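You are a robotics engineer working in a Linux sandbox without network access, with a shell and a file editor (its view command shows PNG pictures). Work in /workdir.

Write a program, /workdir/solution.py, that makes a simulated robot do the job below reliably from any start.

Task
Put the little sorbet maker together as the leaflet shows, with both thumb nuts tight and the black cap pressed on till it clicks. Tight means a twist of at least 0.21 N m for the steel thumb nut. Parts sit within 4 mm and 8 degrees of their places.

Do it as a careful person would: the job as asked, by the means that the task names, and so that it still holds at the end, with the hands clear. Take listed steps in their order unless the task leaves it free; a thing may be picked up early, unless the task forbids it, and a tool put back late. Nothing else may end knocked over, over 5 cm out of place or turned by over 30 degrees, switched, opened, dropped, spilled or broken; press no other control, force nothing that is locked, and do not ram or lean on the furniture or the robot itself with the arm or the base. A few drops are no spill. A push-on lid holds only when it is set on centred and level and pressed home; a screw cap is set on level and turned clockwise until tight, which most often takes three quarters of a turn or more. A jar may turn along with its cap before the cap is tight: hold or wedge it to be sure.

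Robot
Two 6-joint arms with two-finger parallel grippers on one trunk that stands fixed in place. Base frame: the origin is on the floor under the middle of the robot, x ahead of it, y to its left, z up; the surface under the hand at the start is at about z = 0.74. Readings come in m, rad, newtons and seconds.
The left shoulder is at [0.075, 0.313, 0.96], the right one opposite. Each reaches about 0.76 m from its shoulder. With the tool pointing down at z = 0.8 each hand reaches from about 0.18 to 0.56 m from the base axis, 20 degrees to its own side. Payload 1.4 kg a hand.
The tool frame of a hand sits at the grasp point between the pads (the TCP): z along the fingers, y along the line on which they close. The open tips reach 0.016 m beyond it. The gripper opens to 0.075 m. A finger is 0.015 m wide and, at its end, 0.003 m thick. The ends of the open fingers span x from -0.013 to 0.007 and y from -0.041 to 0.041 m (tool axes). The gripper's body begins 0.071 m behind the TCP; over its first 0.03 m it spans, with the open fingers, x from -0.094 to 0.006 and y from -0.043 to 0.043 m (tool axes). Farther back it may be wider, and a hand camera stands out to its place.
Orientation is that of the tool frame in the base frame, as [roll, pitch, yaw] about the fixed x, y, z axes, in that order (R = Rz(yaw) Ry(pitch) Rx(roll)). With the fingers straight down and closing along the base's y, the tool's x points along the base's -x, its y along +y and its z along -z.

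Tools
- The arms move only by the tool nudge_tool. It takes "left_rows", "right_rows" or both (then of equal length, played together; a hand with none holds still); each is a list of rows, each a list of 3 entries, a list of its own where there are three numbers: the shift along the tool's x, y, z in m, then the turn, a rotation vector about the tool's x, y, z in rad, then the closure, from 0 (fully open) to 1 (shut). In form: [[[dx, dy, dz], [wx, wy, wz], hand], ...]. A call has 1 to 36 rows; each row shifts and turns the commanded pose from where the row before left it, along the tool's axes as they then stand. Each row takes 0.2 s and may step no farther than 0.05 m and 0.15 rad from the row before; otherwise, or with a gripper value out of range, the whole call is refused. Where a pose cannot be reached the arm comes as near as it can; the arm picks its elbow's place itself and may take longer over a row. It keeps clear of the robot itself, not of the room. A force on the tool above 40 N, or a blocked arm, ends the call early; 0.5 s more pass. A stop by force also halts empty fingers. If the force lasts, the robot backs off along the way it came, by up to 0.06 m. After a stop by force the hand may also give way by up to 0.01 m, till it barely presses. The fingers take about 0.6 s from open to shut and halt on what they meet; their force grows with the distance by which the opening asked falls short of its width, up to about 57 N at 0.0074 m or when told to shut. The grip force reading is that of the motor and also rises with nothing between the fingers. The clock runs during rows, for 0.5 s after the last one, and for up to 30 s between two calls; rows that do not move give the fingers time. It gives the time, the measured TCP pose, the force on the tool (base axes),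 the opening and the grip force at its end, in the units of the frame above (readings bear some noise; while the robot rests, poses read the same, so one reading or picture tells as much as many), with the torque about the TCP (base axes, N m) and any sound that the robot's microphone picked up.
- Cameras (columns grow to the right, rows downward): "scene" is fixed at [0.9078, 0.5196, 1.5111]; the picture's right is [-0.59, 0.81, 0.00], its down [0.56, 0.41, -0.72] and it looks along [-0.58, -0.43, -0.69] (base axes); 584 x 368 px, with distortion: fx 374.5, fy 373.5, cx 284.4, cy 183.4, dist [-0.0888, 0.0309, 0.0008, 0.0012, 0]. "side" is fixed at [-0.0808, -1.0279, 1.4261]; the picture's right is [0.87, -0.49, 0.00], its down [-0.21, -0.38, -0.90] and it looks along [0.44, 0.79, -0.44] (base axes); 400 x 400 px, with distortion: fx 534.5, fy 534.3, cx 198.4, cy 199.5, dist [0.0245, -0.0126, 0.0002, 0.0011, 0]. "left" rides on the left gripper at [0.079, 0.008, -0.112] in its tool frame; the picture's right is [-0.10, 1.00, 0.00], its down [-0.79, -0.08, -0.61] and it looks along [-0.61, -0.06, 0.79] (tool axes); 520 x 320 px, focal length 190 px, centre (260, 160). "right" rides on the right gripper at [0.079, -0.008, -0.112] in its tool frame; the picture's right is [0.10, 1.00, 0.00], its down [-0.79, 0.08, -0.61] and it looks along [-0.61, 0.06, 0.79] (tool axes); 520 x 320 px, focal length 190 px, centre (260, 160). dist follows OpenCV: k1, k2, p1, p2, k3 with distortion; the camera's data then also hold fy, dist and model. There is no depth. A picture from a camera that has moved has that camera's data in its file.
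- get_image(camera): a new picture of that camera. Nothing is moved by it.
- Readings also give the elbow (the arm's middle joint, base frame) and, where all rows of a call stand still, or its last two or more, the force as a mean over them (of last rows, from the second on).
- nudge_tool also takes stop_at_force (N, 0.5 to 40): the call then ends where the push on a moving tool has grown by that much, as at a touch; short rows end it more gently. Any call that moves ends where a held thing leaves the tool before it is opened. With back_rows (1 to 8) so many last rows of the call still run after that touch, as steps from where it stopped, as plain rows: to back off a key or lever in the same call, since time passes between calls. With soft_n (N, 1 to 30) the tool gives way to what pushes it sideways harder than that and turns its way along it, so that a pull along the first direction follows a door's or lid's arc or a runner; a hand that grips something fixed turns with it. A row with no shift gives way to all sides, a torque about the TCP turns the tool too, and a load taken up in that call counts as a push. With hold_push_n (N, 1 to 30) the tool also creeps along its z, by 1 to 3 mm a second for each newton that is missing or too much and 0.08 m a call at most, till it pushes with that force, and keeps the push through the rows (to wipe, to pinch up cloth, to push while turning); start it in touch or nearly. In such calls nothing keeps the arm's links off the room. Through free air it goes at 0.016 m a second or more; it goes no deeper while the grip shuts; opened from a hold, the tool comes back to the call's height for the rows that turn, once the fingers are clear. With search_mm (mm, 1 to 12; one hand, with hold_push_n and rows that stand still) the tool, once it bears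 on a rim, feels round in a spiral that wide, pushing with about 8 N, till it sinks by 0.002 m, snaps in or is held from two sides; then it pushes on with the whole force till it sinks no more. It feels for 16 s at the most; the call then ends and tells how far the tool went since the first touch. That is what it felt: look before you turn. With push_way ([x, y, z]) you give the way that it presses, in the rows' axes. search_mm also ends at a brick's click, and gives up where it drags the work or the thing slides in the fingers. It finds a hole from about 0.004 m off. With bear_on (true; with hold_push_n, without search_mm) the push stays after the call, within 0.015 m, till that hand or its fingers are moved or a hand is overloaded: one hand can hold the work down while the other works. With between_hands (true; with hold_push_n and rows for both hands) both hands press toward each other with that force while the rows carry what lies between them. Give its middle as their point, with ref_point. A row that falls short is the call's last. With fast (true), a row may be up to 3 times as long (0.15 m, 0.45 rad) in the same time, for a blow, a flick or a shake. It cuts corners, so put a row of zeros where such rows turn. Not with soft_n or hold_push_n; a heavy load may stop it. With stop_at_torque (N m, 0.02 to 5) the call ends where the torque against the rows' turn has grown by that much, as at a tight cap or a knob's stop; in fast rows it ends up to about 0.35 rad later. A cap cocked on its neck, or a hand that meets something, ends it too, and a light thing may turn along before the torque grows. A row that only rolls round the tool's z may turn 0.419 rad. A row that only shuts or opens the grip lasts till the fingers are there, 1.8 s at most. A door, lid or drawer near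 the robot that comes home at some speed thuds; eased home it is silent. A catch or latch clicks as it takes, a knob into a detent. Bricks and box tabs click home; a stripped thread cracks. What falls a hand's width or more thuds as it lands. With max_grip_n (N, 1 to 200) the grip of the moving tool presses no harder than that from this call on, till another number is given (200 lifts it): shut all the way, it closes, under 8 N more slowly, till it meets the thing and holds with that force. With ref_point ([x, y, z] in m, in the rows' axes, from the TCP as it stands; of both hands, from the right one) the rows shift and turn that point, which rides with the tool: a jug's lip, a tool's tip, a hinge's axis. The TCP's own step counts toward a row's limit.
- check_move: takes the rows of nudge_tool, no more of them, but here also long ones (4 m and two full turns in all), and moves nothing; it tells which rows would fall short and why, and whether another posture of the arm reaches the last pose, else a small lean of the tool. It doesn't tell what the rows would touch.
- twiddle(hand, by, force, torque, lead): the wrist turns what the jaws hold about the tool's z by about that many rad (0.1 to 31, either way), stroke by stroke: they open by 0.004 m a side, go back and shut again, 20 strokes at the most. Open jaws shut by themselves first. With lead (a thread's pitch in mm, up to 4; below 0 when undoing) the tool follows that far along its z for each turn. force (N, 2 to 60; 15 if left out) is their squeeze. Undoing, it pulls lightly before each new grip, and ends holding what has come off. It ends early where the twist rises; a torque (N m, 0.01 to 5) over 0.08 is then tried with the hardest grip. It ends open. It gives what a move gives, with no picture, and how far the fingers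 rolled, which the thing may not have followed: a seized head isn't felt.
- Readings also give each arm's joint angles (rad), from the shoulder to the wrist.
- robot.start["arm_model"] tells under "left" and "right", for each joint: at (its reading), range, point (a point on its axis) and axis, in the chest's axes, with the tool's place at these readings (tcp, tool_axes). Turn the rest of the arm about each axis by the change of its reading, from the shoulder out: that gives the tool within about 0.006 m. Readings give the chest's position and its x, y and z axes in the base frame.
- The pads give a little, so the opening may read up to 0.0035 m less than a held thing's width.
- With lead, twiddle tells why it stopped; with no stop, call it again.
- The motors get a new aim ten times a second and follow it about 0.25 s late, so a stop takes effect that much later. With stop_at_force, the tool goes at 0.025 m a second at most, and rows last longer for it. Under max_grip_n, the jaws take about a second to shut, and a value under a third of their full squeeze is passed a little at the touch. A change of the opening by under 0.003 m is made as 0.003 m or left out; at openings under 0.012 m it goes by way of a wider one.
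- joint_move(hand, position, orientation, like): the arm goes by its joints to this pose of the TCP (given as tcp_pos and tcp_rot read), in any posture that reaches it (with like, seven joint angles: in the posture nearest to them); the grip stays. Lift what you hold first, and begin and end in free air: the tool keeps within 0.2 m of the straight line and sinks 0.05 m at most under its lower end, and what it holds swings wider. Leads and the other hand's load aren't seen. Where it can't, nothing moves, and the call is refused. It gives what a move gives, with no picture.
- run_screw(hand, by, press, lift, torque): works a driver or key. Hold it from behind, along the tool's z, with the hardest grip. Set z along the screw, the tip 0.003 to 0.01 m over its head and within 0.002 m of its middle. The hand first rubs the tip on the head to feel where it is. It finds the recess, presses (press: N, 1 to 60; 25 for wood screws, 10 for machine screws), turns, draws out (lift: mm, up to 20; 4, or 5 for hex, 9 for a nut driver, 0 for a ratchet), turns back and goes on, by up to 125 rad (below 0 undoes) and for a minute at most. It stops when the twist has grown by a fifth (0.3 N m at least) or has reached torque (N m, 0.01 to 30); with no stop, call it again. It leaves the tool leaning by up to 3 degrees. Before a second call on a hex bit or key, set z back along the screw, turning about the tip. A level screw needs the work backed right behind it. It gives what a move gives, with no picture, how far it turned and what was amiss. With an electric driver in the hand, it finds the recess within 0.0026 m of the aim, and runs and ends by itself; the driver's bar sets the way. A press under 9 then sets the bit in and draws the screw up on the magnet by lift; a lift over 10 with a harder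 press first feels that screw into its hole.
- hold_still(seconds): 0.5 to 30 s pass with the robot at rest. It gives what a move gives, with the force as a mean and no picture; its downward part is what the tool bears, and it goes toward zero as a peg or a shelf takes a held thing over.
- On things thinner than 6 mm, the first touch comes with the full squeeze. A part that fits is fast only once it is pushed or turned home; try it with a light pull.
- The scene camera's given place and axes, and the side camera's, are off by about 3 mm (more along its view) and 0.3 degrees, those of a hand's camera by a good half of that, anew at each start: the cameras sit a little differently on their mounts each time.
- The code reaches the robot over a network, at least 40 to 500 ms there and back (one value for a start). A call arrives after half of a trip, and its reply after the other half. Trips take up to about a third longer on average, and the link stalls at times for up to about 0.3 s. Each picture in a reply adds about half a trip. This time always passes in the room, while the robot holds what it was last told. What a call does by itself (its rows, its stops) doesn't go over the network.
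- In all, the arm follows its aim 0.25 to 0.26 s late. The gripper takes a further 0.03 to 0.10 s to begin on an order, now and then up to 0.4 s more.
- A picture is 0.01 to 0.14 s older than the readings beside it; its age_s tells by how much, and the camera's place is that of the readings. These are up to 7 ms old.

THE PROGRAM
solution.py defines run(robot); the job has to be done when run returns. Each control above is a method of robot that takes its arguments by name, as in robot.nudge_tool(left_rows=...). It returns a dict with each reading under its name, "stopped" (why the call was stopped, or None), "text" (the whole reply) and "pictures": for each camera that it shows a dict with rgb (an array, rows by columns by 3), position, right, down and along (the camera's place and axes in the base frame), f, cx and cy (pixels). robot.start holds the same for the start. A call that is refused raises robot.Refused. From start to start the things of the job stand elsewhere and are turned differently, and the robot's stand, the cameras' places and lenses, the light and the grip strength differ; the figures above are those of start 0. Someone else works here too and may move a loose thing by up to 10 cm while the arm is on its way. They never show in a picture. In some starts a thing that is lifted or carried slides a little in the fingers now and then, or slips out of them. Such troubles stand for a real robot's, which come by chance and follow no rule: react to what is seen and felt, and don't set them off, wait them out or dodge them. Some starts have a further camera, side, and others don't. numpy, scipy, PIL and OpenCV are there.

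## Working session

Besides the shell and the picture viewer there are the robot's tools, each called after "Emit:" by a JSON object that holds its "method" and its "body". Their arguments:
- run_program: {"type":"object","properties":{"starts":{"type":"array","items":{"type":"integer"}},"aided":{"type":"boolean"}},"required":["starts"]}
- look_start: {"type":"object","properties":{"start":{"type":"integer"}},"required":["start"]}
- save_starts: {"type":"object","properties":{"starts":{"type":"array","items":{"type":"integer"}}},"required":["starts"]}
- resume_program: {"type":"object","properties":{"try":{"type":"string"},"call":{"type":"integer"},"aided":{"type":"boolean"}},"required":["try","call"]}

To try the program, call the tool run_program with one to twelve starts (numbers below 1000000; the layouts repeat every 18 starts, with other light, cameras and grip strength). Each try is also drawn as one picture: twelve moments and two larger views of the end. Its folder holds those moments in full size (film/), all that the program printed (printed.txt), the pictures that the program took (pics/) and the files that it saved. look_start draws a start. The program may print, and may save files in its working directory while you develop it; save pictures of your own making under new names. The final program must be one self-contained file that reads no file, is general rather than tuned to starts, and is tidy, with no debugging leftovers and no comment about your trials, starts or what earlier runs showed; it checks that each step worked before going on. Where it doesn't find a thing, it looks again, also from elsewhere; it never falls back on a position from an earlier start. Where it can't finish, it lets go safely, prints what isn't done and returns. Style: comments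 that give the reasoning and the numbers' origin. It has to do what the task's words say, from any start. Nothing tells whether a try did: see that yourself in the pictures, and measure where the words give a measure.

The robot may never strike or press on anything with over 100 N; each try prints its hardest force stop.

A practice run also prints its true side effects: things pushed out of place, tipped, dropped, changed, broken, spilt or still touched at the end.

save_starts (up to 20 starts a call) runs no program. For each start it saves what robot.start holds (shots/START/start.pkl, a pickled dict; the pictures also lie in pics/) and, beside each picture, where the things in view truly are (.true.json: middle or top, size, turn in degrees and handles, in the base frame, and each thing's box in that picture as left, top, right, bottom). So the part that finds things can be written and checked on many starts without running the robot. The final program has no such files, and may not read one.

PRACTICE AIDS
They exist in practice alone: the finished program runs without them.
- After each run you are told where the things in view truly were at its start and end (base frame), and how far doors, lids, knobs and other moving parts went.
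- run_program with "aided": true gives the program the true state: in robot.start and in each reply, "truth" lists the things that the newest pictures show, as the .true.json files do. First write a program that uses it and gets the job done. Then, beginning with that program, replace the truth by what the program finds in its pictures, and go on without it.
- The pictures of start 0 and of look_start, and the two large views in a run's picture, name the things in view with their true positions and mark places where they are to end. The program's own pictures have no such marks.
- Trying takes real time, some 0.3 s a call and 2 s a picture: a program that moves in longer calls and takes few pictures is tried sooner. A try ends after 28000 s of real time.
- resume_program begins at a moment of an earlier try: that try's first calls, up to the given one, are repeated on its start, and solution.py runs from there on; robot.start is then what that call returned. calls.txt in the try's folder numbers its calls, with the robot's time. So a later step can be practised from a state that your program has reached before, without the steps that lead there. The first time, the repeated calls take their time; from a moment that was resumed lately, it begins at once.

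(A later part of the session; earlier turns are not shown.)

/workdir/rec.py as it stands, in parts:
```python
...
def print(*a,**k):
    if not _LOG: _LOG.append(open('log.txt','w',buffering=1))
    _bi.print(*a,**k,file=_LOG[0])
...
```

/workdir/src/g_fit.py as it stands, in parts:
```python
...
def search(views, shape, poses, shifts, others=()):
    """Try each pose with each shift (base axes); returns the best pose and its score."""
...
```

Emit:
{"method": "run_program", "body": {"starts": [1], "aided": true}}

```text
start 1: the program ran to its end; ended at 121 s after 69 calls; force stops 1, the hardest at 40 N; side effects: none; picture: runs/021_start1/film.png
truly, at the start (base frame, m): little sorbet pail middle [0.484, -0.027, 0.838], turned -6.0 degrees; little cream can middle [0.568, -0.229, 0.807], turned -98.0 degrees; little dasher middle [0.448, -0.298, 0.838], turned -99.0 degrees; can lid middle [0.436, -0.186, 0.753], turned -89.0 degrees; iron bridge middle [0.565, 0.277, 0.766], turned -90.0 degrees; little crank middle [0.374, 0.142, 0.769], turned -40.0 degrees; steel thumb nut middle [0.353, 0.234, 0.749], turned 141.0 degrees; steel thumb nut middle [0.473, 0.279, 0.757], turned -106.0 degrees; shaft cap middle [0.476, 0.205, 0.758], turned -140.0 degrees; brass column middle [0.418, 0.495, 0.79], turned -90.0 degrees
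truly, at the end (base frame, m): little sorbet pail middle [0.484, -0.027, 0.838], turned -6.0 degrees; little cream can middle [0.568, -0.229, 0.807], turned -98.0 degrees; little dasher middle [0.448, -0.298, 0.838], turned -99.0 degrees; can lid middle [0.436, -0.186, 0.753], turned -89.0 degrees; iron bridge middle [0.565, 0.277, 0.766], turned -90.0 degrees; little crank middle [0.374, 0.142, 0.769], turned -40.0 degrees; steel thumb nut middle [0.353, 0.234, 0.749], turned 141.0 degrees; steel thumb nut middle [0.473, 0.279, 0.757], turned -106.0 degrees; shaft cap middle [0.476, 0.205, 0.758], turned -140.0 degrees; brass column middle [0.418, 0.495, 0.79], turned -90.0 degrees; feeder roof middle [0.538, 0.533, 0.757], turned -90.0 degrees; roof knob middle [0.418, 0.54, 0.763], turned -90.0 degrees; feeder flower middle [0.418, 0.58, 0.763], turned -90.0 degrees; feeder flower middle [0.418, 0.625, 0.763], turned -90.0 degrees; sorbet maker leaflet middle [0.729, 0.217, 0.873], turned -90.0 degrees; feeder flower middle [0.418, 0.67, 0.763], turned -90.0 degrees
```

```bash
cd /workdir && grep -v "stops so far'\]$" runs/021_start1/log.txt | grep -v "^left\|^right\|^chest" | cut -c1-200; grep -c blocked runs/021_start1/log.txt
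```

```text
touch 13.6 23 mm 15 mrad [2.7, 49.8, 15.0, -49.7, 1.9, 0.2] [479.5, 367.1, 766.1] [-2.7, -0.9, 11.5]
ramp 4 4 [0.2, 0.7, 0.2, 0.4, 0.0, 0.0]
  4 15.2 17 mm 43 mrad [-0.7, 23.9, 11.9, 7.4, 2.1, -1.2] [479.2, 367.0, 767.5] [-2.7, -0.6, 4.5]
  8 16.9 31 mm 85 mrad [-0.7, 42.3, 22.6, 20.2, 1.5, -0.5] [478.8, 367.0, 766.5] [-1.4, -1.5, 8.6]
  12 18.6 46 mm 127 mrad [1.2, 60.1, 33.9, 33.2, -1.0, -0.9] [478.6, 366.5, 765.5] [3.9, -0.5, 12.4]
  16 20.3 60 mm 169 mrad [0.1, 78.7, 44.1, 46.4, -2.2, -2.2] [478.0, 367.0, 764.5] [2.1, 0.4, 15.6]
  20 22.0 74 mm 209 mrad [0.2, 97.8, 54.3, 57.1, -2.8, -2.3] [477.0, 366.9, 763.7] [-1.1, -0.4, 19.2]
  24 23.7 86 mm 245 mrad [0.7, 115.4, 62.7, 67.1, -4.5, -2.1] [474.8, 366.6, 761.8] [1.0, -0.2, 21.1]
  28 25.4 99 mm 283 mrad [-1.0, 132.9, 73.6, 76.7, -7.2, -2.0] [473.4, 367.4, 760.5] [0.1, 0.8, 24.5]
  32 27.2 110 mm 316 mrad [1.5, 141.6, 86.1, 88.5, -6.9, -1.8] [471.6, 366.0, 756.2] [1.5, 1.1, 28.5]
  36 28.8 123 mm 357 mrad [0.9, 159.1, 96.8, 101.3, -7.8, -0.6] [470.9, 366.2, 754.9] [1.5, 0.2, 31.1]
  40 30.5 137 mm 397 mrad [2.0, 175.5, 111.2, 110.5, -9.3, -1.6] [470.7, 365.9, 753.9] [0.9, 0.4, 33.1]
touch 38.6 22 mm 13 mrad [-3.0, 45.5, 21.5, -60.0, -10.6, -2.1] [479.4, 365.5, 766.3] [-0.4, 0.1, 10.3]
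ramp 1 3 [0.2, 0.7, 0.1, 0.4, 0.0, 0.0]
  3 39.6 12 mm 31 mrad [-0.2, 18.7, 8.6, 3.8, -2.3, -0.3] [478.9, 365.9, 767.6] [-1.3, 0.6, 4.7]
  6 40.7 24 mm 62 mrad [-2.0, 30.9, 19.1, 12.1, -2.3, -0.2] [478.9, 366.7, 766.8] [0.2, -0.5, 5.9]
  9 41.8 34 mm 93 mrad [-0.9, 45.6, 26.3, 21.2, -2.1, -1.1] [478.5, 366.1, 766.3] [0.3, 0.3, 8.9]
  12 42.9 46 mm 126 mrad [-3.7, 60.3, 33.2, 32.5, -1.8, -2.0] [478.3, 367.3, 765.7] [3.1, 0.6, 10.5]
  15 43.9 56 mm 156 mrad [-1.9, 73.9, 41.2, 41.0, -5.2, -0.4] [477.8, 367.0, 764.9] [2.4, -0.3, 12.8]
  18 45.0 67 mm 187 mrad [-1.4, 87.9, 49.2, 50.0, -2.8, -1.9] [477.5, 366.4, 764.3] [0.6, 0.9, 16.1]
  21 46.1 76 mm 213 mrad [-1.0, 98.1, 60.8, 54.1, -4.9, -1.7] [476.7, 366.4, 762.9] [-1.4, 0.6, 18.9]
  24 47.2 86 mm 241 mrad [-1.8, 112.7, 66.6, 61.8, -6.1, -0.6] [475.2, 366.7, 761.9] [1.5, 0.2, 20.4]
  27 48.2 95 mm 267 mrad [-1.9, 125.7, 74.1, 67.3, -6.0, -0.7] [473.7, 366.5, 760.7] [2.6, 0.5, 24.3]
  30 49.3 105 mm 300 mrad [-1.1, 140.1, 80.5, 79.6, -8.3, 0.0] [473.6, 366.4, 759.9] [4.4, 1.5, 26.5]
  33 50.3 112 mm 321 mrad [-1.2, 144.8, 88.9, 87.4, -8.2, -0.1] [471.3, 366.1, 755.8] [2.6, 0.4, 27.4]
  36 51.4 122 mm 351 mrad [-3.4, 157.8, 98.0, 95.3, -7.6, -2.4] [470.8, 366.9, 755.0] [6.2, 2.2, 29.8]
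  39 52.5 132 mm 382 mrad [-2.5, 171.5, 106.3, 104.4, -7.8, -1.6] [470.6, 366.5, 754.4] [7.5, 1.0, 32.4]
touch 59.8 22 mm 13 mrad [-2.0, 48.1, 16.7, -53.7, -5.5, 2.6] [479.6, 364.9, 766.4] [-3.2, -0.4, 10.0]
ramp 30 38 [0.2, 0.7, 0.1, 0.4, -0.0, 0.0]
  38 66.7 129 mm 378 mrad [-3.7, 169.1, 99.6, 109.5, -5.7, -1.1] [470.6, 366.4, 754.6] [5.0, 1.0, 31.2]
touch 74.2 22 mm 9 mrad [-0.1, 47.9, 16.7, -57.5, 3.5, -4.0] [478.6, 365.0, 766.2] [-5.0, -0.2, 10.9]
ramp 2 4 [0.2, 0.7, 0.1, 0.4, 0.0, 0.0]
  4 75.5 16 mm 41 mrad [0.4, 22.1, 12.6, 6.3, -0.6, 0.4] [478.3, 364.8, 767.1] [-2.4, 0.4, 4.6]
  8 76.7 31 mm 84 mrad [-1.5, 41.8, 21.2, 21.0, -0.2, -0.7] [477.8, 365.6, 766.3] [2.5, 1.6, 7.7]
  12 78.0 45 mm 125 mrad [-4.1, 59.9, 33.2, 32.0, 0.1, -1.4] [477.3, 366.6, 765.5] [3.9, 0.8, 10.8]
  16 79.3 59 mm 166 mrad [-1.3, 78.4, 43.7, 43.9, -3.3, 0.1] [476.9, 365.8, 764.6] [0.6, 0.4, 15.3]
  20 80.5 73 mm 209 mrad [0.3, 98.6, 50.9, 59.5, -4.0, -0.5] [476.4, 365.2, 763.7] [2.9, 1.6, 18.1]
  24 81.8 87 mm 247 mrad [-2.2, 116.6, 61.4, 69.1, -3.4, -2.1] [475.1, 366.1, 762.5] [-0.6, -0.5, 21.0]
  28 83.1 98 mm 279 mrad [-5.2, 132.5, 72.4, 74.2, -5.7, -1.2] [472.4, 367.2, 760.6] [2.9, 1.2, 24.7]
  32 84.4 110 mm 317 mrad [-4.5, 147.0, 83.5, 86.6, -6.2, -2.7] [471.4, 366.9, 758.3] [4.9, 1.0, 28.4]
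  36 85.6 122 mm 352 mrad [-5.3, 158.5, 95.3, 98.3, -5.9, -2.6] [470.0, 367.0, 754.9] [4.3, 0.2, 30.8]
  40 86.9 135 mm 393 mrad [-3.9, 177.0, 106.2, 109.9, -6.1, -1.4] [469.6, 366.3, 754.1] [3.3, 1.3, 33.2]
touch 94.4 22 mm 10 mrad [1.8, 44.8, 22.8, -58.4, -3.7, 3.3] [480.3, 364.0, 766.3] [-4.3, -0.6, 12.0]
hold_push
  hp 99.3 18 mm 7 mrad [-0.7, 29.7, 30.2, -57.7, -5.6, 2.8] [480.2, 365.4, 761.9] [-11.0, -1.5, 31.8]
an force: [0.09, -0.06, 0.05]
  hp 104.2 18 mm 5 mrad [0.1, 28.1, 33.3, -61.3, -5.3, 1.6] [480.3, 365.1, 761.9] [-9.5, -2.6, 30.8]
n force: [0.0, 0.06, -0.04]
touch 110.4 22 mm 15 mrad [-1.8, 49.5, 13.0, -48.5, 4.2, -3.0] [479.7, 365.1, 766.2] [-1.8, 0.0, 11.8]
straight down
  sd 112.0 36 mm 15 mrad [-2.3, 85.8, 16.8, -88.6, 4.3, -3.5] [479.7, 365.3, 764.6] [-6.9, 0.1, 18.8]
  sd 113.7 51 mm 12 mrad [-2.3, 122.3, 20.8, -132.1, 4.3, -3.5] [479.7, 365.3, 763.1] [-10.3, -1.4, 26.8]
  sd 115.4 61 mm 14 mrad [-2.4, 139.3, 42.2, -195.5, 1.8, -1.7] [478.5, 365.5, 757.3] [-11.3, -1.6, 34.2]
  sd 117.0 86 mm 40 mrad [-4.2, 200.8, 50.7, -291.5, 4.4, -4.4] [473.7, 365.2, 766.2] [-0.7, -0.7, 5.0]
0
```

```bash
cd /workdir; python3 - <<'E'
import re,glob,collections,numpy as np
D=collections.defaultdict(list)
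for f in glob.glob('runs/019_start*/log.txt'):
    for l in open(f):
        m=re.search(r'(sighted|measured) (\w+) \[(.*?)\] ([\d.]+) (\d+)',l)
        if m: D[m[1],m[2]].append((float(m[4]),int(m[5])))
        m=re.search(r'(locate) (\w+) [\d.]+ \[(.*?)\] ([\d.]+)',l)
        if m: D[m[1],m[2]].append((round(float(m[4]),2),100))
for k,v in sorted(D.items()):
    v=sorted(x for x in v if x[1]>14); print(k,len(v),v[:9],'median',np.median([x[0] for x in v]))
E
grep -n " cap \[" runs/019_start23/log.txt | grep " T " | head; grep -n " cap \[" runs/019_start27/log.txt | grep " T " | head -5;  grep -n " crank \[" runs/019_start23/log.txt | grep " T " | tail -4
```

```text
('locate', 'bridge') 1 [(0.76, 100)] median 0.76
('locate', 'can') 1 [(0.77, 100)] median 0.77
('locate', 'cap') 9 [(0.18, 100), (0.2, 100), (0.22, 100), (0.28, 100), (0.33, 100), (0.34, 100), (0.34, 100), (0.34, 100), (0.68, 100)] median 0.33
('locate', 'dasher') 1 [(0.54, 100)] median 0.54
('locate', 'nut') 2 [(0.73, 100), (0.87, 100)] median 0.8
('locate', 'pail') 6 [(0.47, 100), (0.5, 100), (0.5, 100), (0.53, 100), (0.53, 100), (0.54, 100)] median 0.515
('measured', 'bridge') 74 [(0.54, 140), (0.55, 82), (0.57, 149), (0.59, 107), (0.6, 101), (0.61, 166), (0.65, 209), (0.65, 211), (0.66, 270)] median 0.725
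('measured', 'can') 89 [(0.45, 22), (0.49, 449), (0.54, 23), (0.55, 122), (0.55, 210), (0.56, 51), (0.59, 23), (0.61, 98), (0.61, 229)] median 0.74
('measured', 'cap') 4 [(0.36, 51), (0.48, 50), (0.58, 30), (0.7, 28)] median 0.53
('measured', 'crank') 10 [(0.49, 298), (0.51, 328), (0.52, 333), (0.58, 243), (0.59, 231), (0.6, 242), (0.6, 327), (0.62, 336), (0.73, 309)] median 0.595
('measured', 'dasher') 103 [(0.34, 21), (0.35, 48), (0.36, 76), (0.39, 94), (0.39, 242), (0.39, 784), (0.41, 860), (0.43, 895), (0.44, 171)] median 0.61
('measured', 'lid') 90 [(0.36, 51), (0.38, 51), (0.39, 52), (0.39, 55), (0.4, 50), (0.4, 66), (0.41, 27), (0.42, 21), (0.44, 50)] median 0.59
('measured', 'nut') 66 [(0.24, 129), (0.3, 99), (0.3, 128), (0.51, 39), (0.55, 84), (0.57, 45), (0.57, 92), (0.59, 62), (0.6, 36)] median 0.75
('measured', 'pail') 125 [(0.55, 380), (0.56, 443), (0.57, 356), (0.57, 438), (0.58, 599), (0.59, 352), (0.6, 374), (0.6, 584), (0.6, 721)] median 0.68
('sighted', 'bridge') 12 [(0.74, 68), (0.77, 116), (0.79, 109), (0.8, 188), (0.81, 134), (0.82, 116), (0.82, 222), (0.82, 236), (0.83, 137)] median 0.82
('sighted', 'can') 14 [(0.41, 437), (0.62, 438), (0.63, 208), (0.65, 443), (0.66, 210), (0.67, 438), (0.7, 210), (0.72, 420), (0.73, 182)] median 0.71
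('sighted', 'cap') 17 [(0.34, 56), (0.41, 44), (0.5, 49), (0.51, 51), (0.51, 97), (0.52, 51), (0.52, 96), (0.53, 50), (0.53, 97)] median 0.53
('sighted', 'crank') 7 [(0.64, 213), (0.66, 90), (0.7, 134), (0.76, 94), (0.76, 224), (0.79, 100), (0.79, 236)] median 0.76
('sighted', 'dasher') 23 [(0.55, 136), (0.56, 280), (0.59, 243), (0.6, 202), (0.64, 134), (0.64, 278), (0.64, 372), (0.64, 421), (0.65, 257)] median 0.66
('sighted', 'lid') 10 [(0.74, 322), (0.75, 278), (0.76, 106), (0.79, 81), (0.81, 299), (0.85, 50), (0.85, 293), (0.87, 114), (0.88, 286)] median 0.8300000000000001
('sighted', 'nut') 36 [(0.3, 72), (0.58, 50), (0.64, 41), (0.64, 79), (0.65, 40), (0.66, 38), (0.66, 104), (0.66, 157), (0.67, 105)] median 0.745
('sighted', 'pail') 201 [(0.04, 29), (0.06, 33), (0.22, 287), (0.36, 49), (0.41, 108), (0.42, 199), (0.44, 45), (0.44, 95), (0.45, 48)] median 0.67
10:      T 6 cap [0.355, 0.29, 0.758] -61.0 0 [0.748, 0.768]
535:      T 501 cap [0.357, 0.289, 0.796] -61.0 0 [0.786, 0.806]
538:[101]      T 503 cap [0.36, -0.007, 1.017] -123.0 0 [1.007, 1.027]
542:      T 507 cap [0.402, -0.05, 0.986] -124.0 0 [0.976, 0.996]
554:      T 510 cap [0.404, -0.052, 0.965] -124.0 0 [0.955, 0.975]
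601:      T 545 cap [0.403, -0.051, 0.953] -124.0 0 [0.942, 0.963]
647:      T 573 cap [0.405, -0.05, 0.953] -122.0 1 [0.943, 0.963]
690:      T 600 cap [0.402, -0.05, 0.953] -122.0 0 [0.943, 0.963]
825:      T 741 cap [0.402, -0.05, 0.953] -123.0 0 [0.943, 0.963]
10:      T 6 cap [0.499, 0.027, 0.75] -119.0 0 [0.74, 0.76]
621:      T 662 cap [0.497, 0.027, 0.781] -119.0 0 [0.771, 0.791]
624:[115]      T 664 cap [0.283, 0.014, 1.02] -67.0 7 [1.008, 1.032]
629:      T 668 cap [0.316, -0.034, 0.986] -65.0 9 [0.974, 0.997]
643:      T 671 cap [0.315, -0.034, 0.973] -66.0 5 [0.962, 0.984]
646:      T 573 crank [0.439, -0.051, 0.954] -2.0 5 [0.918, 0.991]
689:      T 600 crank [0.437, -0.051, 0.954] -2.0 4 [0.918, 0.991]
824:      T 741 crank [0.437, -0.052, 0.954] -3.0 4 [0.918, 0.991]
866:      T 768 crank [0.437, -0.051, 0.954] -3.0 4 [0.918, 0.991]
```

```bash
cd /workdir && sed -n '/checkpoint 3bridge/,/checkpoint 4nut/p' runs/019_start27/log.txt | cut -c1-190 | grep -v ">>.*None" | head -90
```

```text
== checkpoint 3bridge call 219 t 456.0 real 750
nut left 4.1 direct True width 28.9 pitch 6 t 463.1
  sighted nut [0.6, 1.2, 0.2, -0.1, -0.1, 14.4] 0.65 40
[57]  sighted pail [0.2, 0.9, -0.0, -0.6, -0.1, -11.4] 0.74 137
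[58]  sighted nut [1.0, -0.3, -0.2, -0.2, -0.2, 2.5] 0.66 104
[59]   arrive [-2.0, 0.7, -0.7, 1.8, 8.0, 3.6] [0.7, 2.3, 1.4, 4.4, -1.1, -2.8] [1.6, 1.7, -2.0, 2.4, 1.0, 0.3]
  at pick [2.2, -0.6, 0.2] [2.0, -1.5, 0.3, -2.3, 1.0, 2.4]
  closed [1.8, -1.6, -0.2, -2.8, 4.0, 3.1] 0.0244 55.9
  lifted [-0.4, -0.7, -0.4, -3.3, 0.4, 2.5] 0.0244 [0.3, 0.4, -3.7]
      T 234 nut [0.273, 0.243, 0.785] -99.0 0 [0.776, 0.794]
  grip [1.4, -0.9, 0.2, 1.7, 2.0, -0.6] 0.61 35 0.0244
  slid? [1.9, -1.2, 0.1, 4.9, -11.0, -8.4] 0.61 34
[60]      T 237 nut [0.23, 0.0, 0.979] 40.0 1 [0.969, 0.988]
  sighted pail [-0.3, -1.7, 0.4, -2.5, 3.7, 8.3] 0.61 411
[61]  grip [-0.1, 0.2, 0.2, 3.1, -4.7, 0.2] 0.68 35 0.0244
[62]  observer options 38 [ 0.32  0.46  0.09  1.3   0.64 -0.1 ] [40.7, -211.3, 99.7] 1.3
      T 241 nut [0.23, -0.002, 0.963] 40.0 1 [0.954, 0.972]
  grip [-0.1, 0.0, 0.1, 1.8, -2.7, 0.9] 0.73 35 0.0244
[63]  sighted pail [-0.5, -0.5, 0.1, -2.7, 4.6, 2.4] 0.62 408
[64]  measured nut [0.1, 0.0, 0.1, 1.0, -1.0, 1.6] 0.75 63 [98.4, -0.9, 215.4, -12.8, 1.2, -527.3]
  measured pail [-0.2, -0.1, 0.3, -1.3, 2.4, -0.7] 0.63 707 ([322.4, -34.7, 740.3], 2.7, [0.6, -2.5, -0.5, 8.1, -2.8, -0.5])
  measured can [-0.3, -0.3, 0.3, -1.2, 2.3, -0.7] 0.81 36 [0.9, 1.2, 14.0, -0.2, -0.1, -1825.9]
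  measured dasher [-0.2, -0.2, 0.3, -1.1, 2.3, -0.1] 0.53 35 [-0.8, -0.1, 18.0, -0.2, 0.0, -3.8]
  measured lid [0.4, 0.1, 0.6, -1.5, 2.4, -0.7] 0.54 135 [-0.4, -0.1, 142.3, 0.2, 0.1, -261.3]
  measured bridge [0.6, 0.1, 0.3, -1.4, 2.1, -2.7] 0.76 272 [-1.2, -0.3, 172.0, -0.0, 0.4, -3.9]
[65]   arrive [0.3, 0.9, -0.8, 0.3, -0.6, -2.1] [1.9, -2.1, 6.0, -4.4, 0.7, 4.0] [1.7, 1.0, -1.7, 1.4, 0.1, 0.1]
      T 244 nut [0.23, -0.002, 0.948] 40.0 0 [0.939, 0.958]
  grip [0.1, -0.1, 0.0, 2.0, -3.0, 1.3] 0.73 35 0.0244
[66]  sighted pail [-0.7, -0.1, -0.4, -2.1, 4.2, -0.0] 0.62 418
[67]  measured nut [-0.0, -0.0, 0.1, 1.1, -1.8, 0.4] 0.69 61 [97.8, -0.7, 200.9, -5.5, 3.8, -522.5]
  measured pail [-0.1, -0.1, 0.1, -1.0, 3.1, -1.0] 0.64 714 ([322.3, -34.6, 740.1], 3.3, [0.3, -2.3, -0.7, 8.1, -3.7, -0.1])
  measured can [-0.2, -0.4, 0.2, -0.8, 3.0, -1.1] 0.82 37 [0.9, 1.3, 14.0, -0.2, -0.2, -1825.9]
  measured dasher [-0.1, -0.1, 0.1, -0.9, 3.1, -0.7] 0.46 29 [-0.9, -0.2, 18.0, -0.1, -0.0, -4.1]
  measured lid [0.6, 0.0, 0.5, -1.3, 3.2, -1.0] 0.55 139 [-0.4, -0.0, 142.3, 0.2, 0.0, -261.2]
  measured bridge [0.7, 0.0, 0.1, -1.1, 2.7, -2.4] 0.79 269 [-1.1, -0.3, 172.0, -0.0, 0.5, -3.4]
[68]    trim [[0.4, 0.8]] [3.9]
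    trim [[0.6, 1.1]] [4.0]
    trim [[0.3, -0.5]] [4.2]
    trim [[0.4, 0.6]] [4.1]
    trim [[-0.2, 0.5]] [4.2]
    trim [[0.1, 0.8]] [4.3]
    trim [[-0.1, 0.2]] [4.4]
  dip pail 197.0 [[0.2, 0.1, -3.2]] [0.0, 2.2, 1.2]
  dip pail 197.0 [[-0.2, 0.4, -5.4]] [-4.1, 7.4, -0.3]
   >> 525.5 stopped in row 4 (left hand): the torque grew by the amount asked; the commanded pose is now the measured one ['stopped in row 4 (left hand): the torque grew by the amount asked;
   stroke 0 0 6 h 191.5 [0.8, 1.3, -1.6, 2.1, -1.0, 1.7] off [-0.1, 0.3, -0.1] tq [-270.0, -120.0, 20.0] open 0.0248 23.8
  tighten grip 200 axis [0.1, 0.1, -1.0]
      T 256 nut [0.23, -0.003, 0.939] 34.0 0 [0.93, 0.948]
    tight 1.0 0.5 work 0.02 [-1.9, -4.2, 5.2, -6.9, 0.7, 7.7] tq [410.0, 210.0, 60.0] [1.1, -1.5, 1.0] open 0.0244 54.4
    tight 2.5 1.8 work 0.08 [-0.8, -2.3, 2.7, -5.2, 0.6, 11.4] tq [440.0, 230.0, 100.0] [-0.6, 0.1, -1.8] open 0.0244 53.9
      T 260 nut [0.23, -0.003, 0.939] 32.0 0 [0.93, 0.948]
    tight 4.0 3.3 work 0.08 [-1.4, -1.9, 2.1, -4.6, 1.5, 10.4] tq [520.0, 180.0, 70.0] [-1.4, 1.0, -2.0] open 0.0244 54.6
    tight 5.5 4.8 work 0.10 [-1.8, 0.4, -1.2, -1.0, 1.7, 9.4] tq [480.0, 210.0, 50.0] [-1.4, 2.0, -1.1] open 0.0244 53.8
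      T 263 nut [0.23, -0.003, 0.939] 29.0 0 [0.93, 0.948]
    tight 7.0 6.6 work 0.01 [-0.8, -2.2, 2.3, -3.3, 0.5, 4.2] tq [80.0, -40.0, 60.0] [-1.4, 2.3, -0.8] open 0.0244 54.1
    tight 8.5 7.9 work -0.00 [-3.2, -3.2, 3.2, -3.8, 0.4, 3.4] tq [-20.0, -170.0, 100.0] [-1.1, -0.6, -1.6] open 0.0244 54.2
      T 266 nut [0.23, -0.003, 0.939] 25.0 0 [0.93, 0.948]
    tight 10.0 9.5 work 0.02 [-1.2, -1.7, 1.0, -2.1, 2.6, 3.9] tq [160.0, -60.0, 80.0] [-1.6, 1.6, -1.6] open 0.0244 54.0
    tight 11.5 10.9 work 0.07 [0.0, -0.2, -0.8, -1.2, 0.7, 6.7] tq [390.0, 40.0, 60.0] [-1.9, 1.3, -0.3] open 0.0244 54.2
      T 269 nut [0.23, -0.003, 0.939] 23.0 0 [0.93, 0.948]
    tight 13.0 12.2 work 0.04 [-0.3, -3.1, 2.8, -5.0, 2.1, 8.2] tq [40.0, -90.0, 60.0] [-1.3, 1.8, -0.9] open 0.0244 54.0
    tight 14.5 13.7 work 0.06 [0.1, -1.7, 1.0, -3.3, 2.4, 8.1] tq [110.0, -60.0, 40.0] [-1.6, 3.0, -1.1] open 0.0244 54.2
      T 272 nut [0.23, -0.003, 0.939] 20.0 0 [0.93, 0.948]
    tight 16.0 15.1 work 0.12 [0.4, 0.1, -2.0, -0.6, 0.9, 10.9] tq [410.0, 190.0, 60.0] [-2.0, 1.7, -1.3] open 0.0244 53.5
    tight 17.5 16.9 work 0.04 [0.7, -1.3, -0.2, -1.3, 0.9, 4.8] tq [20.0, -50.0, 100.0] [-1.9, 2.2, -1.6] open 0.0244 53.8
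      T 275 nut [0.23, -0.003, 0.939] 17.0 0 [0.93, 0.948]
    tight 19.0 18.1 work 0.11 [0.3, 0.3, -2.3, 0.2, 1.3, 10.0] tq [100.0, 0.0, 70.0] [-1.2, 2.4, -1.9] open 0.0244 54.6
    tight 20.5 19.6 work 0.11 [0.2, 1.2, -3.4, 0.9, 1.6, 8.4] tq [480.0, 190.0, 70.0] [-0.4, 1.3, -2.4] open 0.0244 54.3
      T 278 nut [0.23, -0.003, 0.939] 14.0 0 [0.93, 0.948]
    tight 22.0 21.6 work -0.03 [0.2, -2.9, 1.8, -2.6, 2.1, -0.7] tq [60.0, -90.0, 80.0] [-1.4, 3.2, -1.8] open 0.0244 54.1
    tight 23.5 22.9 work 0.03 [0.4, -0.6, -1.1, -0.6, 1.7, 2.9] tq [130.0, -40.0, 70.0] [-1.1, 3.6, -1.5] open 0.0244 54.8
      T 281 nut [0.23, -0.003, 0.939] 11.0 0 [0.93, 0.948]
   stroke 1 29 180 h 191.0 [-0.4, 1.7, -2.0, 5.9, 4.0, -7.9] off [-0.0, 1.2, -0.2] tq [-190.0, -290.0, 80.0] open 0.0248 22.3
      T 286 nut [0.23, -0.003, 0.939] -140.0 0 [0.93, 0.948]
   stroke 2 0 180 h 190.3 [-2.6, -1.7, 4.5, -2.0, -4.7, -4.0] off [-0.3, 0.9, -0.6] tq [-10.0, 30.0, 120.0] open 0.0248 16.5
      T 289 nut [0.23, -0.002, 0.938] 40.0 0 [0.929, 0.947]
   stroke 3 0 180 h 189.7 [0.4, 3.9, -3.5, 6.4, -7.2, -0.3] off [0.2, 1.1, -0.5] tq [-90.0, -70.0, 40.0] open 0.0248 16.4
      T 292 nut [0.23, -0.002, 0.938] -140.0 0 [0.929, 0.947]
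   stroke 4 0 180 h 189.1 [0.9, -0.1, 1.3, 2.2, -6.3, 2.8] off [0.6, 1.3, -0.4] tq [280.0, 40.0, 60.0] open 0.0248 16.1
      T 295 nut [0.23, -0.002, 0.937] 40.0 0 [0.928, 0.946]
   stroke 5 0 180 h 188.5 [-1.4, 2.0, -2.3, 4.6, -6.6, 2.6] off [-0.0, 0.7, -0.2] tq [-160.0, -210.0, 90.0] open 0.0248 17.0
      T 298 bridge [0.323, -0.036, 0.917] -20.0 0 [0.911, 0.923]
      T 298 nut [0.23, -0.002, 0.936] -140.0 0 [0.927, 0.945]
   stroke 6 0 180 h 187.8 [-0.4, -3.7, 7.8, -3.4, -6.7, 6.1] off [0.1, 1.2, -0.8] tq [170.0, 50.0, 40.0] open 0.0248 16.5
      T 301 nut [0.23, -0.002, 0.936] 40.0 0 [0.927, 0.945]
   stroke 7 1 180 h 187.2 [0.1, -0.1, 1.4, 2.7, -6.5, 8.1] off [0.4, 1.2, -0.4] tq [-10.0, -100.0, 110.0] open 0.0248 16.2
      T 304 lid [0.322, -0.036, 0.895] 46.0 0 [0.882, 0.909]
      T 304 bridge [0.323, -0.036, 0.917] -21.0 0 [0.911, 0.923]
      T 304 nut [0.23, -0.002, 0.935] -140.0 0 [0.926, 0.944]
   stroke 8 1 180 h 186.6 [-0.9, 1.2, 0.5, 3.2, -5.7, 5.2] off [0.2, 1.1, -0.6] tq [-60.0, -70.0, 80.0] open 0.0248 16.6
```

```bash
cd /workdir && for s in 23 27 28; do echo "== $s"; grep -E "^nut|tighten grip|    tight|   stroke (1[0-9]|2[0-9]) " runs/019_start$s/log.txt | awk '/tighten/{n=0} /  tight /{n++; if(n%2==0) next} {print}' | sed -E 's/\[[-0-9., ]*\] tq/ tq/' | cut -c1-150 | tail -n +11 | head -52; done
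```

```text
== 23
   stroke 17 151 151 h 183.5 [94.3, 401.6, -572.3, 922.4, -219.9, 940.9] off  tq [0.0, 80.0, 0.0] open 0.0212 0.0
   stroke 18 151 151 h 183.5 [95.7, 402.0, -571.7, 925.5, -219.9, 941.1] off  tq [40.0, 100.0, 70.0] open 0.0332 0.0
   stroke 19 151 151 h 183.5 [96.5, 402.4, -572.6, 923.0, -221.2, 945.1] off  tq [30.0, 20.0, -30.0] open 0.0252 0.0
   stroke 20 151 151 h 183.4 [95.6, 402.8, -573.4, 924.0, -219.5, 943.1] off  tq [90.0, 10.0, -20.0] open 0.0224 0.2
   stroke 21 151 151 h 183.4 [97.3, 402.4, -574.0, 920.5, -218.9, 946.1] off  tq [130.0, 40.0, -10.0] open 0.0246 0.1
   stroke 22 151 151 h 183.4 [94.6, 400.0, -570.7, 922.6, -218.0, 939.8] off  tq [110.0, 90.0, -10.0] open 0.0288 0.0
   stroke 23 151 151 h 183.4 [95.4, 402.1, -573.7, 925.0, -218.7, 941.7] off  tq [-10.0, 30.0, -20.0] open 0.0206 0.0
   stroke 24 151 151 h 183.4 [95.3, 400.1, -571.9, 925.7, -216.6, 941.6] off  tq [80.0, 90.0, 10.0] open 0.0324 0.1
   stroke 25 151 151 h 183.4 [95.0, 401.1, -575.2, 924.9, -219.4, 943.5] off  tq [0.0, 80.0, 30.0] open 0.0226 0.1
   stroke 26 151 151 h 183.4 [95.5, 399.1, -571.3, 920.3, -218.0, 940.0] off  tq [80.0, 20.0, -10.0] open 0.0228 0.1
nut left 4.0 direct True width 28.9 pitch 66 t 682.6
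nut right 4.5 direct True width 28.9 pitch 6 t 701.5
   stroke 10 1 180 h 184.6 [0.5, 4.1, -3.1, 9.8, -7.0, 6.6] off  tq [40.0, 60.0, 60.0] open 0.0248 18.6
   stroke 11 1 179 h 184.0 [-1.9, 2.9, -3.8, 8.9, -0.7, -10.4] off  tq [10.0, -170.0, 150.0] open 0.0248 19.0
   stroke 12 0 5 h 184.0 [-0.9, -0.5, 0.6, -0.1, 0.9, -1.0] off  tq [-10.0, 20.0, 20.0] open 0.0248 18.5
  tighten grip 32 axis [-0.0, 0.1, -1.0]
    tight 1.0 0.3 work 0.14  tq [-20.0, -80.0, 150.0] [-3.7, -1.3, -0.9] open 0.0246 30.7
    tight 4.0 2.4 work 0.18  tq [10.0, 90.0, 340.0] [-2.4, -1.2, 0.3] open 0.0246 30.6
    tight 7.0 4.9 work 0.24  tq [180.0, 20.0, 420.0] [-4.4, -4.1, 0.4] open 0.0246 30.7
    tight 10.0 7.4 work 0.35  tq [140.0, 230.0, 460.0] [-0.3, -1.1, 0.7] open 0.0246 30.3
    tight 13.0 9.9 work 0.45  tq [140.0, 220.0, 530.0] [0.9, -0.8, 0.9] open 0.0246 30.4
    tight 16.0 12.5 work 0.47  tq [100.0, -200.0, 640.0] [-6.4, -3.1, -0.4] open 0.0246 29.8
    tight 19.0 15.1 work 0.58  tq [160.0, 150.0, 580.0] [-3.3, -1.2, -0.4] open 0.0248 31.7
    tight 22.0 17.7 work 0.65  tq [70.0, 80.0, 660.0] [-7.8, -2.2, -0.5] open 0.0252 33.1
== 27
    tight 19.0 18.1 work 0.11  tq [100.0, 0.0, 70.0] [-1.2, 2.4, -1.9] open 0.0244 54.6
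    tight 22.0 21.6 work -0.03  tq [60.0, -90.0, 80.0] [-1.4, 3.2, -1.8] open 0.0244 54.1
   stroke 10 1 180 h 185.3 [1.4, 1.3, 0.5, 4.8, -7.2, 5.8] off  tq [-210.0, -160.0, 70.0] open 0.0248 15.9
   stroke 11 1 180 h 184.7 [0.1, -2.6, 3.7, 1.2, -4.0, 5.8] off  tq [90.0, 60.0, 10.0] open 0.0248 16.4
   stroke 12 1 180 h 184.1 [1.7, -0.1, -0.8, 5.5, -4.6, 0.8] off  tq [-120.0, -150.0, 210.0] open 0.0248 16.3
   stroke 13 0 5 h 184.1 [-0.6, 0.1, -0.1, -0.1, 0.0, 1.4] off  tq [20.0, 20.0, 60.0] open 0.0248 15.6
  tighten grip 32 axis [0.1, 0.1, -1.0]
    tight 1.0 0.4 work 0.13  tq [-450.0, -100.0, 130.0] [-2.2, 5.5, 0.8] open 0.0244 32.7
    tight 4.0 2.4 work 0.21  tq [-220.0, -130.0, 360.0] [-2.5, 4.2, 0.7] open 0.0244 32.7
    tight 7.0 4.7 work 0.33  tq [230.0, 0.0, 360.0] [-2.5, 0.9, 0.4] open 0.0244 33.0
    tight 10.0 7.5 work 0.34  tq [-50.0, -140.0, 480.0] [-0.2, -0.1, 0.5] open 0.0244 33.0
    tight 13.0 9.8 work 0.48  tq [-230.0, -160.0, 550.0] [-3.5, 4.4, 0.4] open 0.0244 33.0
    tight 16.0 12.2 work 0.58  tq [190.0, -90.0, 660.0] [-3.0, 2.2, 0.3] open 0.0244 33.1
    tight 19.0 14.7 work 0.63  tq [80.0, -100.0, 650.0] [-2.9, 2.9, -0.5] open 0.0248 33.0
    tight 22.0 17.0 work 0.77  tq [220.0, -60.0, 740.0] [-3.0, 4.0, 0.2] open 0.0248 33.8
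nut left 8.3 direct True width 28.9 pitch 36 t 799.1
   stroke 10 -1 60 h 188.8 [2.4, -9.6, 3.9, -14.9, 2.3, -9.9] off  tq [-160.0, 110.0, 120.0] open 0.0248 16.6
   stroke 11 -1 59 h 188.6 [3.8, -7.0, 2.1, -10.5, 5.8, -8.4] off  tq [-170.0, -70.0, 140.0] open 0.0248 16.5
   stroke 12 -1 60 h 188.3 [2.9, -8.1, 1.6, -13.2, 3.0, -7.7] off  tq [-160.0, 110.0, 120.0] open 0.0248 16.4
   stroke 13 -1 60 h 188.1 [6.1, -4.9, -3.3, -9.1, -3.8, -3.0] off  tq [-160.0, 60.0, 120.0] open 0.0248 16.6
   stroke 14 0 59 h 187.9 [4.9, -10.9, 6.6, -16.8, 3.7, -8.1] off  tq [-120.0, 50.0, 110.0] open 0.0248 16.0
   stroke 15 -1 59 h 187.7 [3.0, -8.5, 2.1, -12.7, 4.4, -9.1] off  tq [-140.0, 70.0, 100.0] open 0.0248 16.2
   stroke 16 -1 59 h 187.5 [2.8, -8.2, 2.7, -14.7, 4.2, -9.5] off  tq [-160.0, 70.0, 130.0] open 0.0248 16.4
   stroke 17 -1 60 h 187.3 [5.3, -6.2, -1.4, -11.0, -0.5, -7.9] off  tq [-160.0, 30.0, 110.0] open 0.0248 16.1
   stroke 18 -1 60 h 187.1 [3.6, -7.3, 2.3, -13.8, -0.0, -8.5] off  tq [-180.0, -70.0, 120.0] open 0.0248 17.1
   stroke 19 -1 59 h 186.9 [3.6, -11.4, 8.1, -19.3, 5.1, -9.5] off  tq [-130.0, 30.0, 120.0] open 0.0248 16.8
   stroke 20 -1 59 h 186.7 [3.0, -8.1, -0.3, -11.7, 4.1, -9.3] off  tq [-150.0, 70.0, 100.0] open 0.0244 16.6
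   stroke 21 -1 60 h 186.5 [2.7, -6.0, -0.5, -10.1, 3.5, -6.4] off  tq [-140.0, 20.0, 100.0] open 0.0248 16.6
   stroke 22 0 60 h 186.3 [3.7, -12.0, 9.3, -18.0, -0.8, -4.9] off  tq [-100.0, 130.0, 120.0] open 0.0248 16.4
   stroke 23 0 60 h 186.0 [5.3, -11.5, 6.8, -18.7, -2.0, -9.1] off  tq [-100.0, 60.0, 110.0] open 0.0244 17.0
   stroke 24 0 60 h 185.8 [2.3, -10.7, 5.9, -17.1, 2.7, -8.7] off  tq [-170.0, 30.0, 100.0] open 0.0248 16.8
   stroke 25 -1 60 h 185.6 [4.3, -9.2, 5.8, -16.1, 2.2, -6.6] off  tq [-150.0, 30.0, 100.0] open 0.0248 16.6
   stroke 26 -1 59 h 185.4 [2.0, -9.2, 6.1, -15.8, 7.0, -8.2] off  tq [-130.0, 90.0, 140.0] open 0.0248 16.4
   stroke 27 -1 60 h 185.2 [4.8, -8.8, 5.5, -15.6, 0.5, -2.9] off  tq [-90.0, -110.0, 100.0] open 0.0248 16.3
   stroke 28 0 60 h 185.0 [3.7, -9.7, 7.9, -20.1, 2.9, -7.6] off  tq [-150.0, 70.0, 110.0] open 0.0248 16.6
   stroke 29 -1 60 h 184.8 [5.2, -15.6, 17.7, -30.3, -1.1, -7.9] off  tq [40.0, 90.0, 70.0] open 0.0248 16.6
  tighten grip 20 axis [0.6, -0.1, -0.8]
    tight 1.0 0.2 work 0.04  tq [60.0, 40.0, 90.0] [0.2, -0.1, 0.2] open 0.0248 16.5
    tight 4.0 2.3 work 0.10  tq [50.0, 90.0, 280.0] [2.2, -5.6, 2.9] open 0.0248 17.0
    tight 7.0 4.9 work 0.21  tq [70.0, 80.0, 330.0] [1.4, -5.4, 2.6] open 0.0248 16.2
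    tight 10.0 7.5 work 0.30  tq [20.0, 60.0, 380.0] [2.5, -5.0, 3.2] open 0.0252 18.3
    tight 13.0 10.3 work 0.28  tq [30.0, 70.0, 440.0] [2.8, -5.7, 1.9] open 0.0255 19.9
    tight 16.0 12.9 work 0.62  tq [50.0, 120.0, 490.0] [1.9, -5.6, 1.8] open 0.0259 22.4
    tight 19.0 16.1 work 0.23  tq [-10.0, 130.0, 420.0] [1.1, -2.7, 0.8] open 0.0263 23.1
  tighten grip 200 axis [0.1, 0.6, -0.8]
    tight 1.0 -0.5 work 0.28  tq [-50.0, -130.0, 340.0] [0.1, -0.1, 0.6] open 0.0252 52.6
    tight 4.0 0.4 work 1.13  tq [160.0, 290.0, 900.0] [7.2, -0.7, 2.6] open 0.0252 52.6
    tight 7.0 2.8 work 1.00  tq [-20.0, 460.0, 1200.0] [9.8, -1.4, 3.5] open 0.0252 54.7
    tight 10.0 5.7 work 1.01  tq [-90.0, 340.0, 1020.0] [5.9, -1.0, 2.3] open 0.0255 56.0
    tight 13.0 8.7 work 1.05  tq [-140.0, 180.0, 960.0] [5.4, -0.4, 2.5] open 0.0259 56.4
    tight 16.0 11.5 work 0.94  tq [-110.0, 180.0, 930.0] [4.5, -2.0, 3.1] open 0.0263 56.3
== 28
   stroke 17 -2 119 h 183.7 [1.4, -3.8, -4.1, -5.3, 10.6, -28.9] off  tq [-70.0, -270.0, 210.0] open 0.0246 17.9
   stroke 18 -2 113 h 183.2 [1.4, 0.9, -1.0, -0.3, 0.2, -0.7] off  tq [20.0, 40.0, -10.0] open 0.0 38.5
  tighten grip 20 axis [-0.0, -0.7, -0.7]
    tight 1.0 -1.8 work -0.43  tq [-10.0, -150.0, 60.0] [-3.2, 5.4, 0.1] open 0.0 38.6
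    tight 4.0 1.3 work 1.57  tq [40.0, -100.0, 60.0] [-5.9, 5.6, -1.3] open 0.0 38.6
nut right 12.6 direct True width 28.9 pitch 42 t 814.5
```

```bash
cd /workdir && grep -n -B3 -A6 -E "sighted (can|cap|nut|pail) .* 0\.([0-3][0-9]?|4[01]?) [0-9]{2,}$" runs/019_start*/log.txt | grep -v ">>" | cut -c10-170 | grep -E "sighted|locate| T |Trouble" | head -70
```

```text
start19/log.txt-221-      T 240 nut [0.351, 0.231, 0.775] 141.0 1 [0.766, 0.784]
start19/log.txt-223-[61]      T 242 nut [0.385, -0.015, 0.973] 175.0 1 [0.964, 0.983]
start19/log.txt:224:  sighted pail [-1.0, -0.3, 0.1, 0.6, -0.2, -6.5] 0.41 108
start19/log.txt-225-[62]Trouble: the pail is not where it was t 494.8
start19/log.txt-226-      T 248 nut [0.228, -0.534, 1.04] 3.0 19 [1.026, 1.054]
start19/log.txt-227-      T 252 nut [0.228, -0.534, 1.04] 2.0 19 [1.026, 1.054]
start19/log.txt-228-  locate pail 0.02 [-1.4, 0.4, 0.0, 10.1, 7.5, -12.7] 0.5417540717179838
start19/log.txt-230-Trouble: the right arm did not get where it was sent (stopped in row 32 (right hand): the held thing left the tool; the commanded pose is now
start23/log.txt-108-  sighted lid [2.2, 1.0, 0.3, -0.9, -0.3, 0.0] 0.85 50
start23/log.txt:109:[28]  sighted pail [-10.1, -10.0, -0.0, 0.0, -0.1, -5.4] 0.04 29
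start23/log.txt-110-[29]  sighted lid [-0.2, -1.0, -0.7, -1.3, -1.4, 0.0] 0.75 278
start23/log.txt-115-      T 136 lid [0.282, -0.301, 0.781] -34.0 0 [0.767, 0.795]
start23/log.txt-360-Trouble: the left arm cannot reach where it has to go t 670.7
start23/log.txt-362-      T 346 lid [0.403, -0.049, 0.895] 37.0 0 [0.882, 0.909]
start23/log.txt:363:  sighted nut [5.6, -7.3, -0.2, 8.0, 25.0, -71.0] 0.3 72
start23/log.txt-364-[71]Trouble: the nut is not where it was t 699.3
start23/log.txt-368-  sighted nut [1.4, -1.3, 0.1, 0.2, -0.1, 0.9] 0.64 41
start23/log.txt-369-[72]  sighted pail [5.7, 3.3, 0.4, 2.1, 1.5, -37.8] 0.51 207
start23/log.txt-688-      T 600 dasher [0.402, -0.05, 0.856] 88.0 0 [0.758, 0.954]
start23/log.txt-689-      T 600 crank [0.437, -0.051, 0.954] -2.0 4 [0.918, 0.991]
start23/log.txt-690-      T 600 cap [0.402, -0.05, 0.953] -122.0 0 [0.943, 0.963]
start23/log.txt:691:  sighted cap [-4.0, 1.2, -1.1, -0.1, 0.0, -0.6] 0.41 44
start23/log.txt-692-[116]Trouble: the cap is not where it was t 1348.9
start23/log.txt-748-  sighted cap [1.4, -0.5, 0.5, 0.0, -0.3, -0.0] 0.52 51
start23/log.txt:749:[121]  sighted pail [-0.9, -1.4, 0.1, -0.6, -0.2, 11.0] 0.36 49
start23/log.txt-750-[122]Trouble: the pail is not where it was t 1605.2
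start25/log.txt-565-      T 599 bridge [0.385, -0.02, 0.898] -74.0 56 [0.801, 0.995]
start25/log.txt-566-      T 599 nut [0.399, -0.061, 0.987] -151.0 56 [0.966, 1.008]
start25/log.txt-567-      T 599 nut [0.369, 0.046, 0.826] 12.0 56 [0.808, 0.844]
start25/log.txt:568:  sighted pail [-3.2, -5.2, -1.3, 1.7, 0.2, 12.4] 0.22 287
start25/log.txt-569-[98]Trouble: the pail is not where it was t 1430.2
start25/log.txt-570-Trouble: the right arm did not get where it was sent (None) t 1439.2
start25/log.txt-571-Trouble: the right arm did not get where it was sent (None) t 1444.1
start27/log.txt-24-[0]  sighted pail [-10.0, -10.0, 0.0, 0.0, 0.0, 0.0] 0.0 0
start27/log.txt-25-[1]  sighted dasher [-0.4, -0.3, -0.6, -2.0, 3.5, -0.3] 0.75 234
start27/log.txt-26-[2]      T 59 can [0.409, -0.272, 0.807] -105.0 0 [0.74, 0.875]
start27/log.txt:27:  sighted can [-0.0, -0.2, 0.5, -1.3, 1.7, 0.1] 0.41 437
start27/log.txt-28-[3]Trouble: the can is not where it was t 142.1
start27/log.txt-29-  locate can 0.02 [-35.9, -49.3, 0.3, 2.3, 3.5, 48.9] 0.7743252373004353
start27/log.txt-31-  sighted can [-0.4, 0.0, -0.2, -0.3, 0.4, 0.0] 0.78 208
start27/log.txt-32-[5]  sighted pail [-10.0, -10.0, 0.0, 0.0, 0.0, 0.0] 0.0 0
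start27/log.txt-33-[6]  sighted dasher [0.1, -0.2, -0.2, -0.5, 2.5, -4.5] 0.69 256
start27/log.txt-674-      T 699 dasher [0.322, -0.038, 0.856] -20.0 0 [0.758, 0.954]
start27/log.txt-675-      T 699 crank [0.334, -0.005, 0.954] 70.0 4 [0.918, 0.991]
start27/log.txt-676-      T 699 cap [0.256, -0.01, 0.934] -88.0 86 [0.919, 0.949]
start27/log.txt:677:  sighted cap [-7.7, -10.1, -0.5, -0.7, -10.8, 0.6] 0.34 56
start27/log.txt-678-[124]Trouble: the cap is not where it was t 1584.9
start27/log.txt-679-  locate cap 0.02 [-60.2, 102.7, -202.4, 39.9, 363.5, -1415.3] 0.3393621340574551
start27/log.txt-680-[125]  locate cap 0.13 [-90.6, 5.4, -190.1, -988.6, 957.6, -1155.7] 0.18063996042002636
start27/log.txt-681-[126]  locate cap 0.17 [-71.4, 44.7, -208.6, 224.2, 49.4, -1456.6] 0.21858330355341257
start27/log.txt-682-[127]  locate cap 1.0 [-74.7, 20.3, -188.2, -2011.8, 466.2, 2141.1] 0.19694651025385615
start27/log.txt-683-[128]  locate cap 1.0 [-67.6, -47.9, -195.8, -866.3, 527.9, -775.8] 0.28398797709736306
start28/log.txt-99-  sighted lid [-0.4, 0.6, 0.4, -0.2, 0.1, 0.0] 0.87 114
start28/log.txt:100:[25]  sighted pail [-10.0, -9.8, -0.0, -0.0, -0.0, -5.3] 0.06 33
start28/log.txt-101-[26]  sighted lid [1.0, -0.4, 0.2, -1.5, 0.5, 0.0] 0.85 293
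start28/log.txt-106-      T 137 lid [0.405, -0.357, 0.784] 67.0 0 [0.771, 0.798]
```

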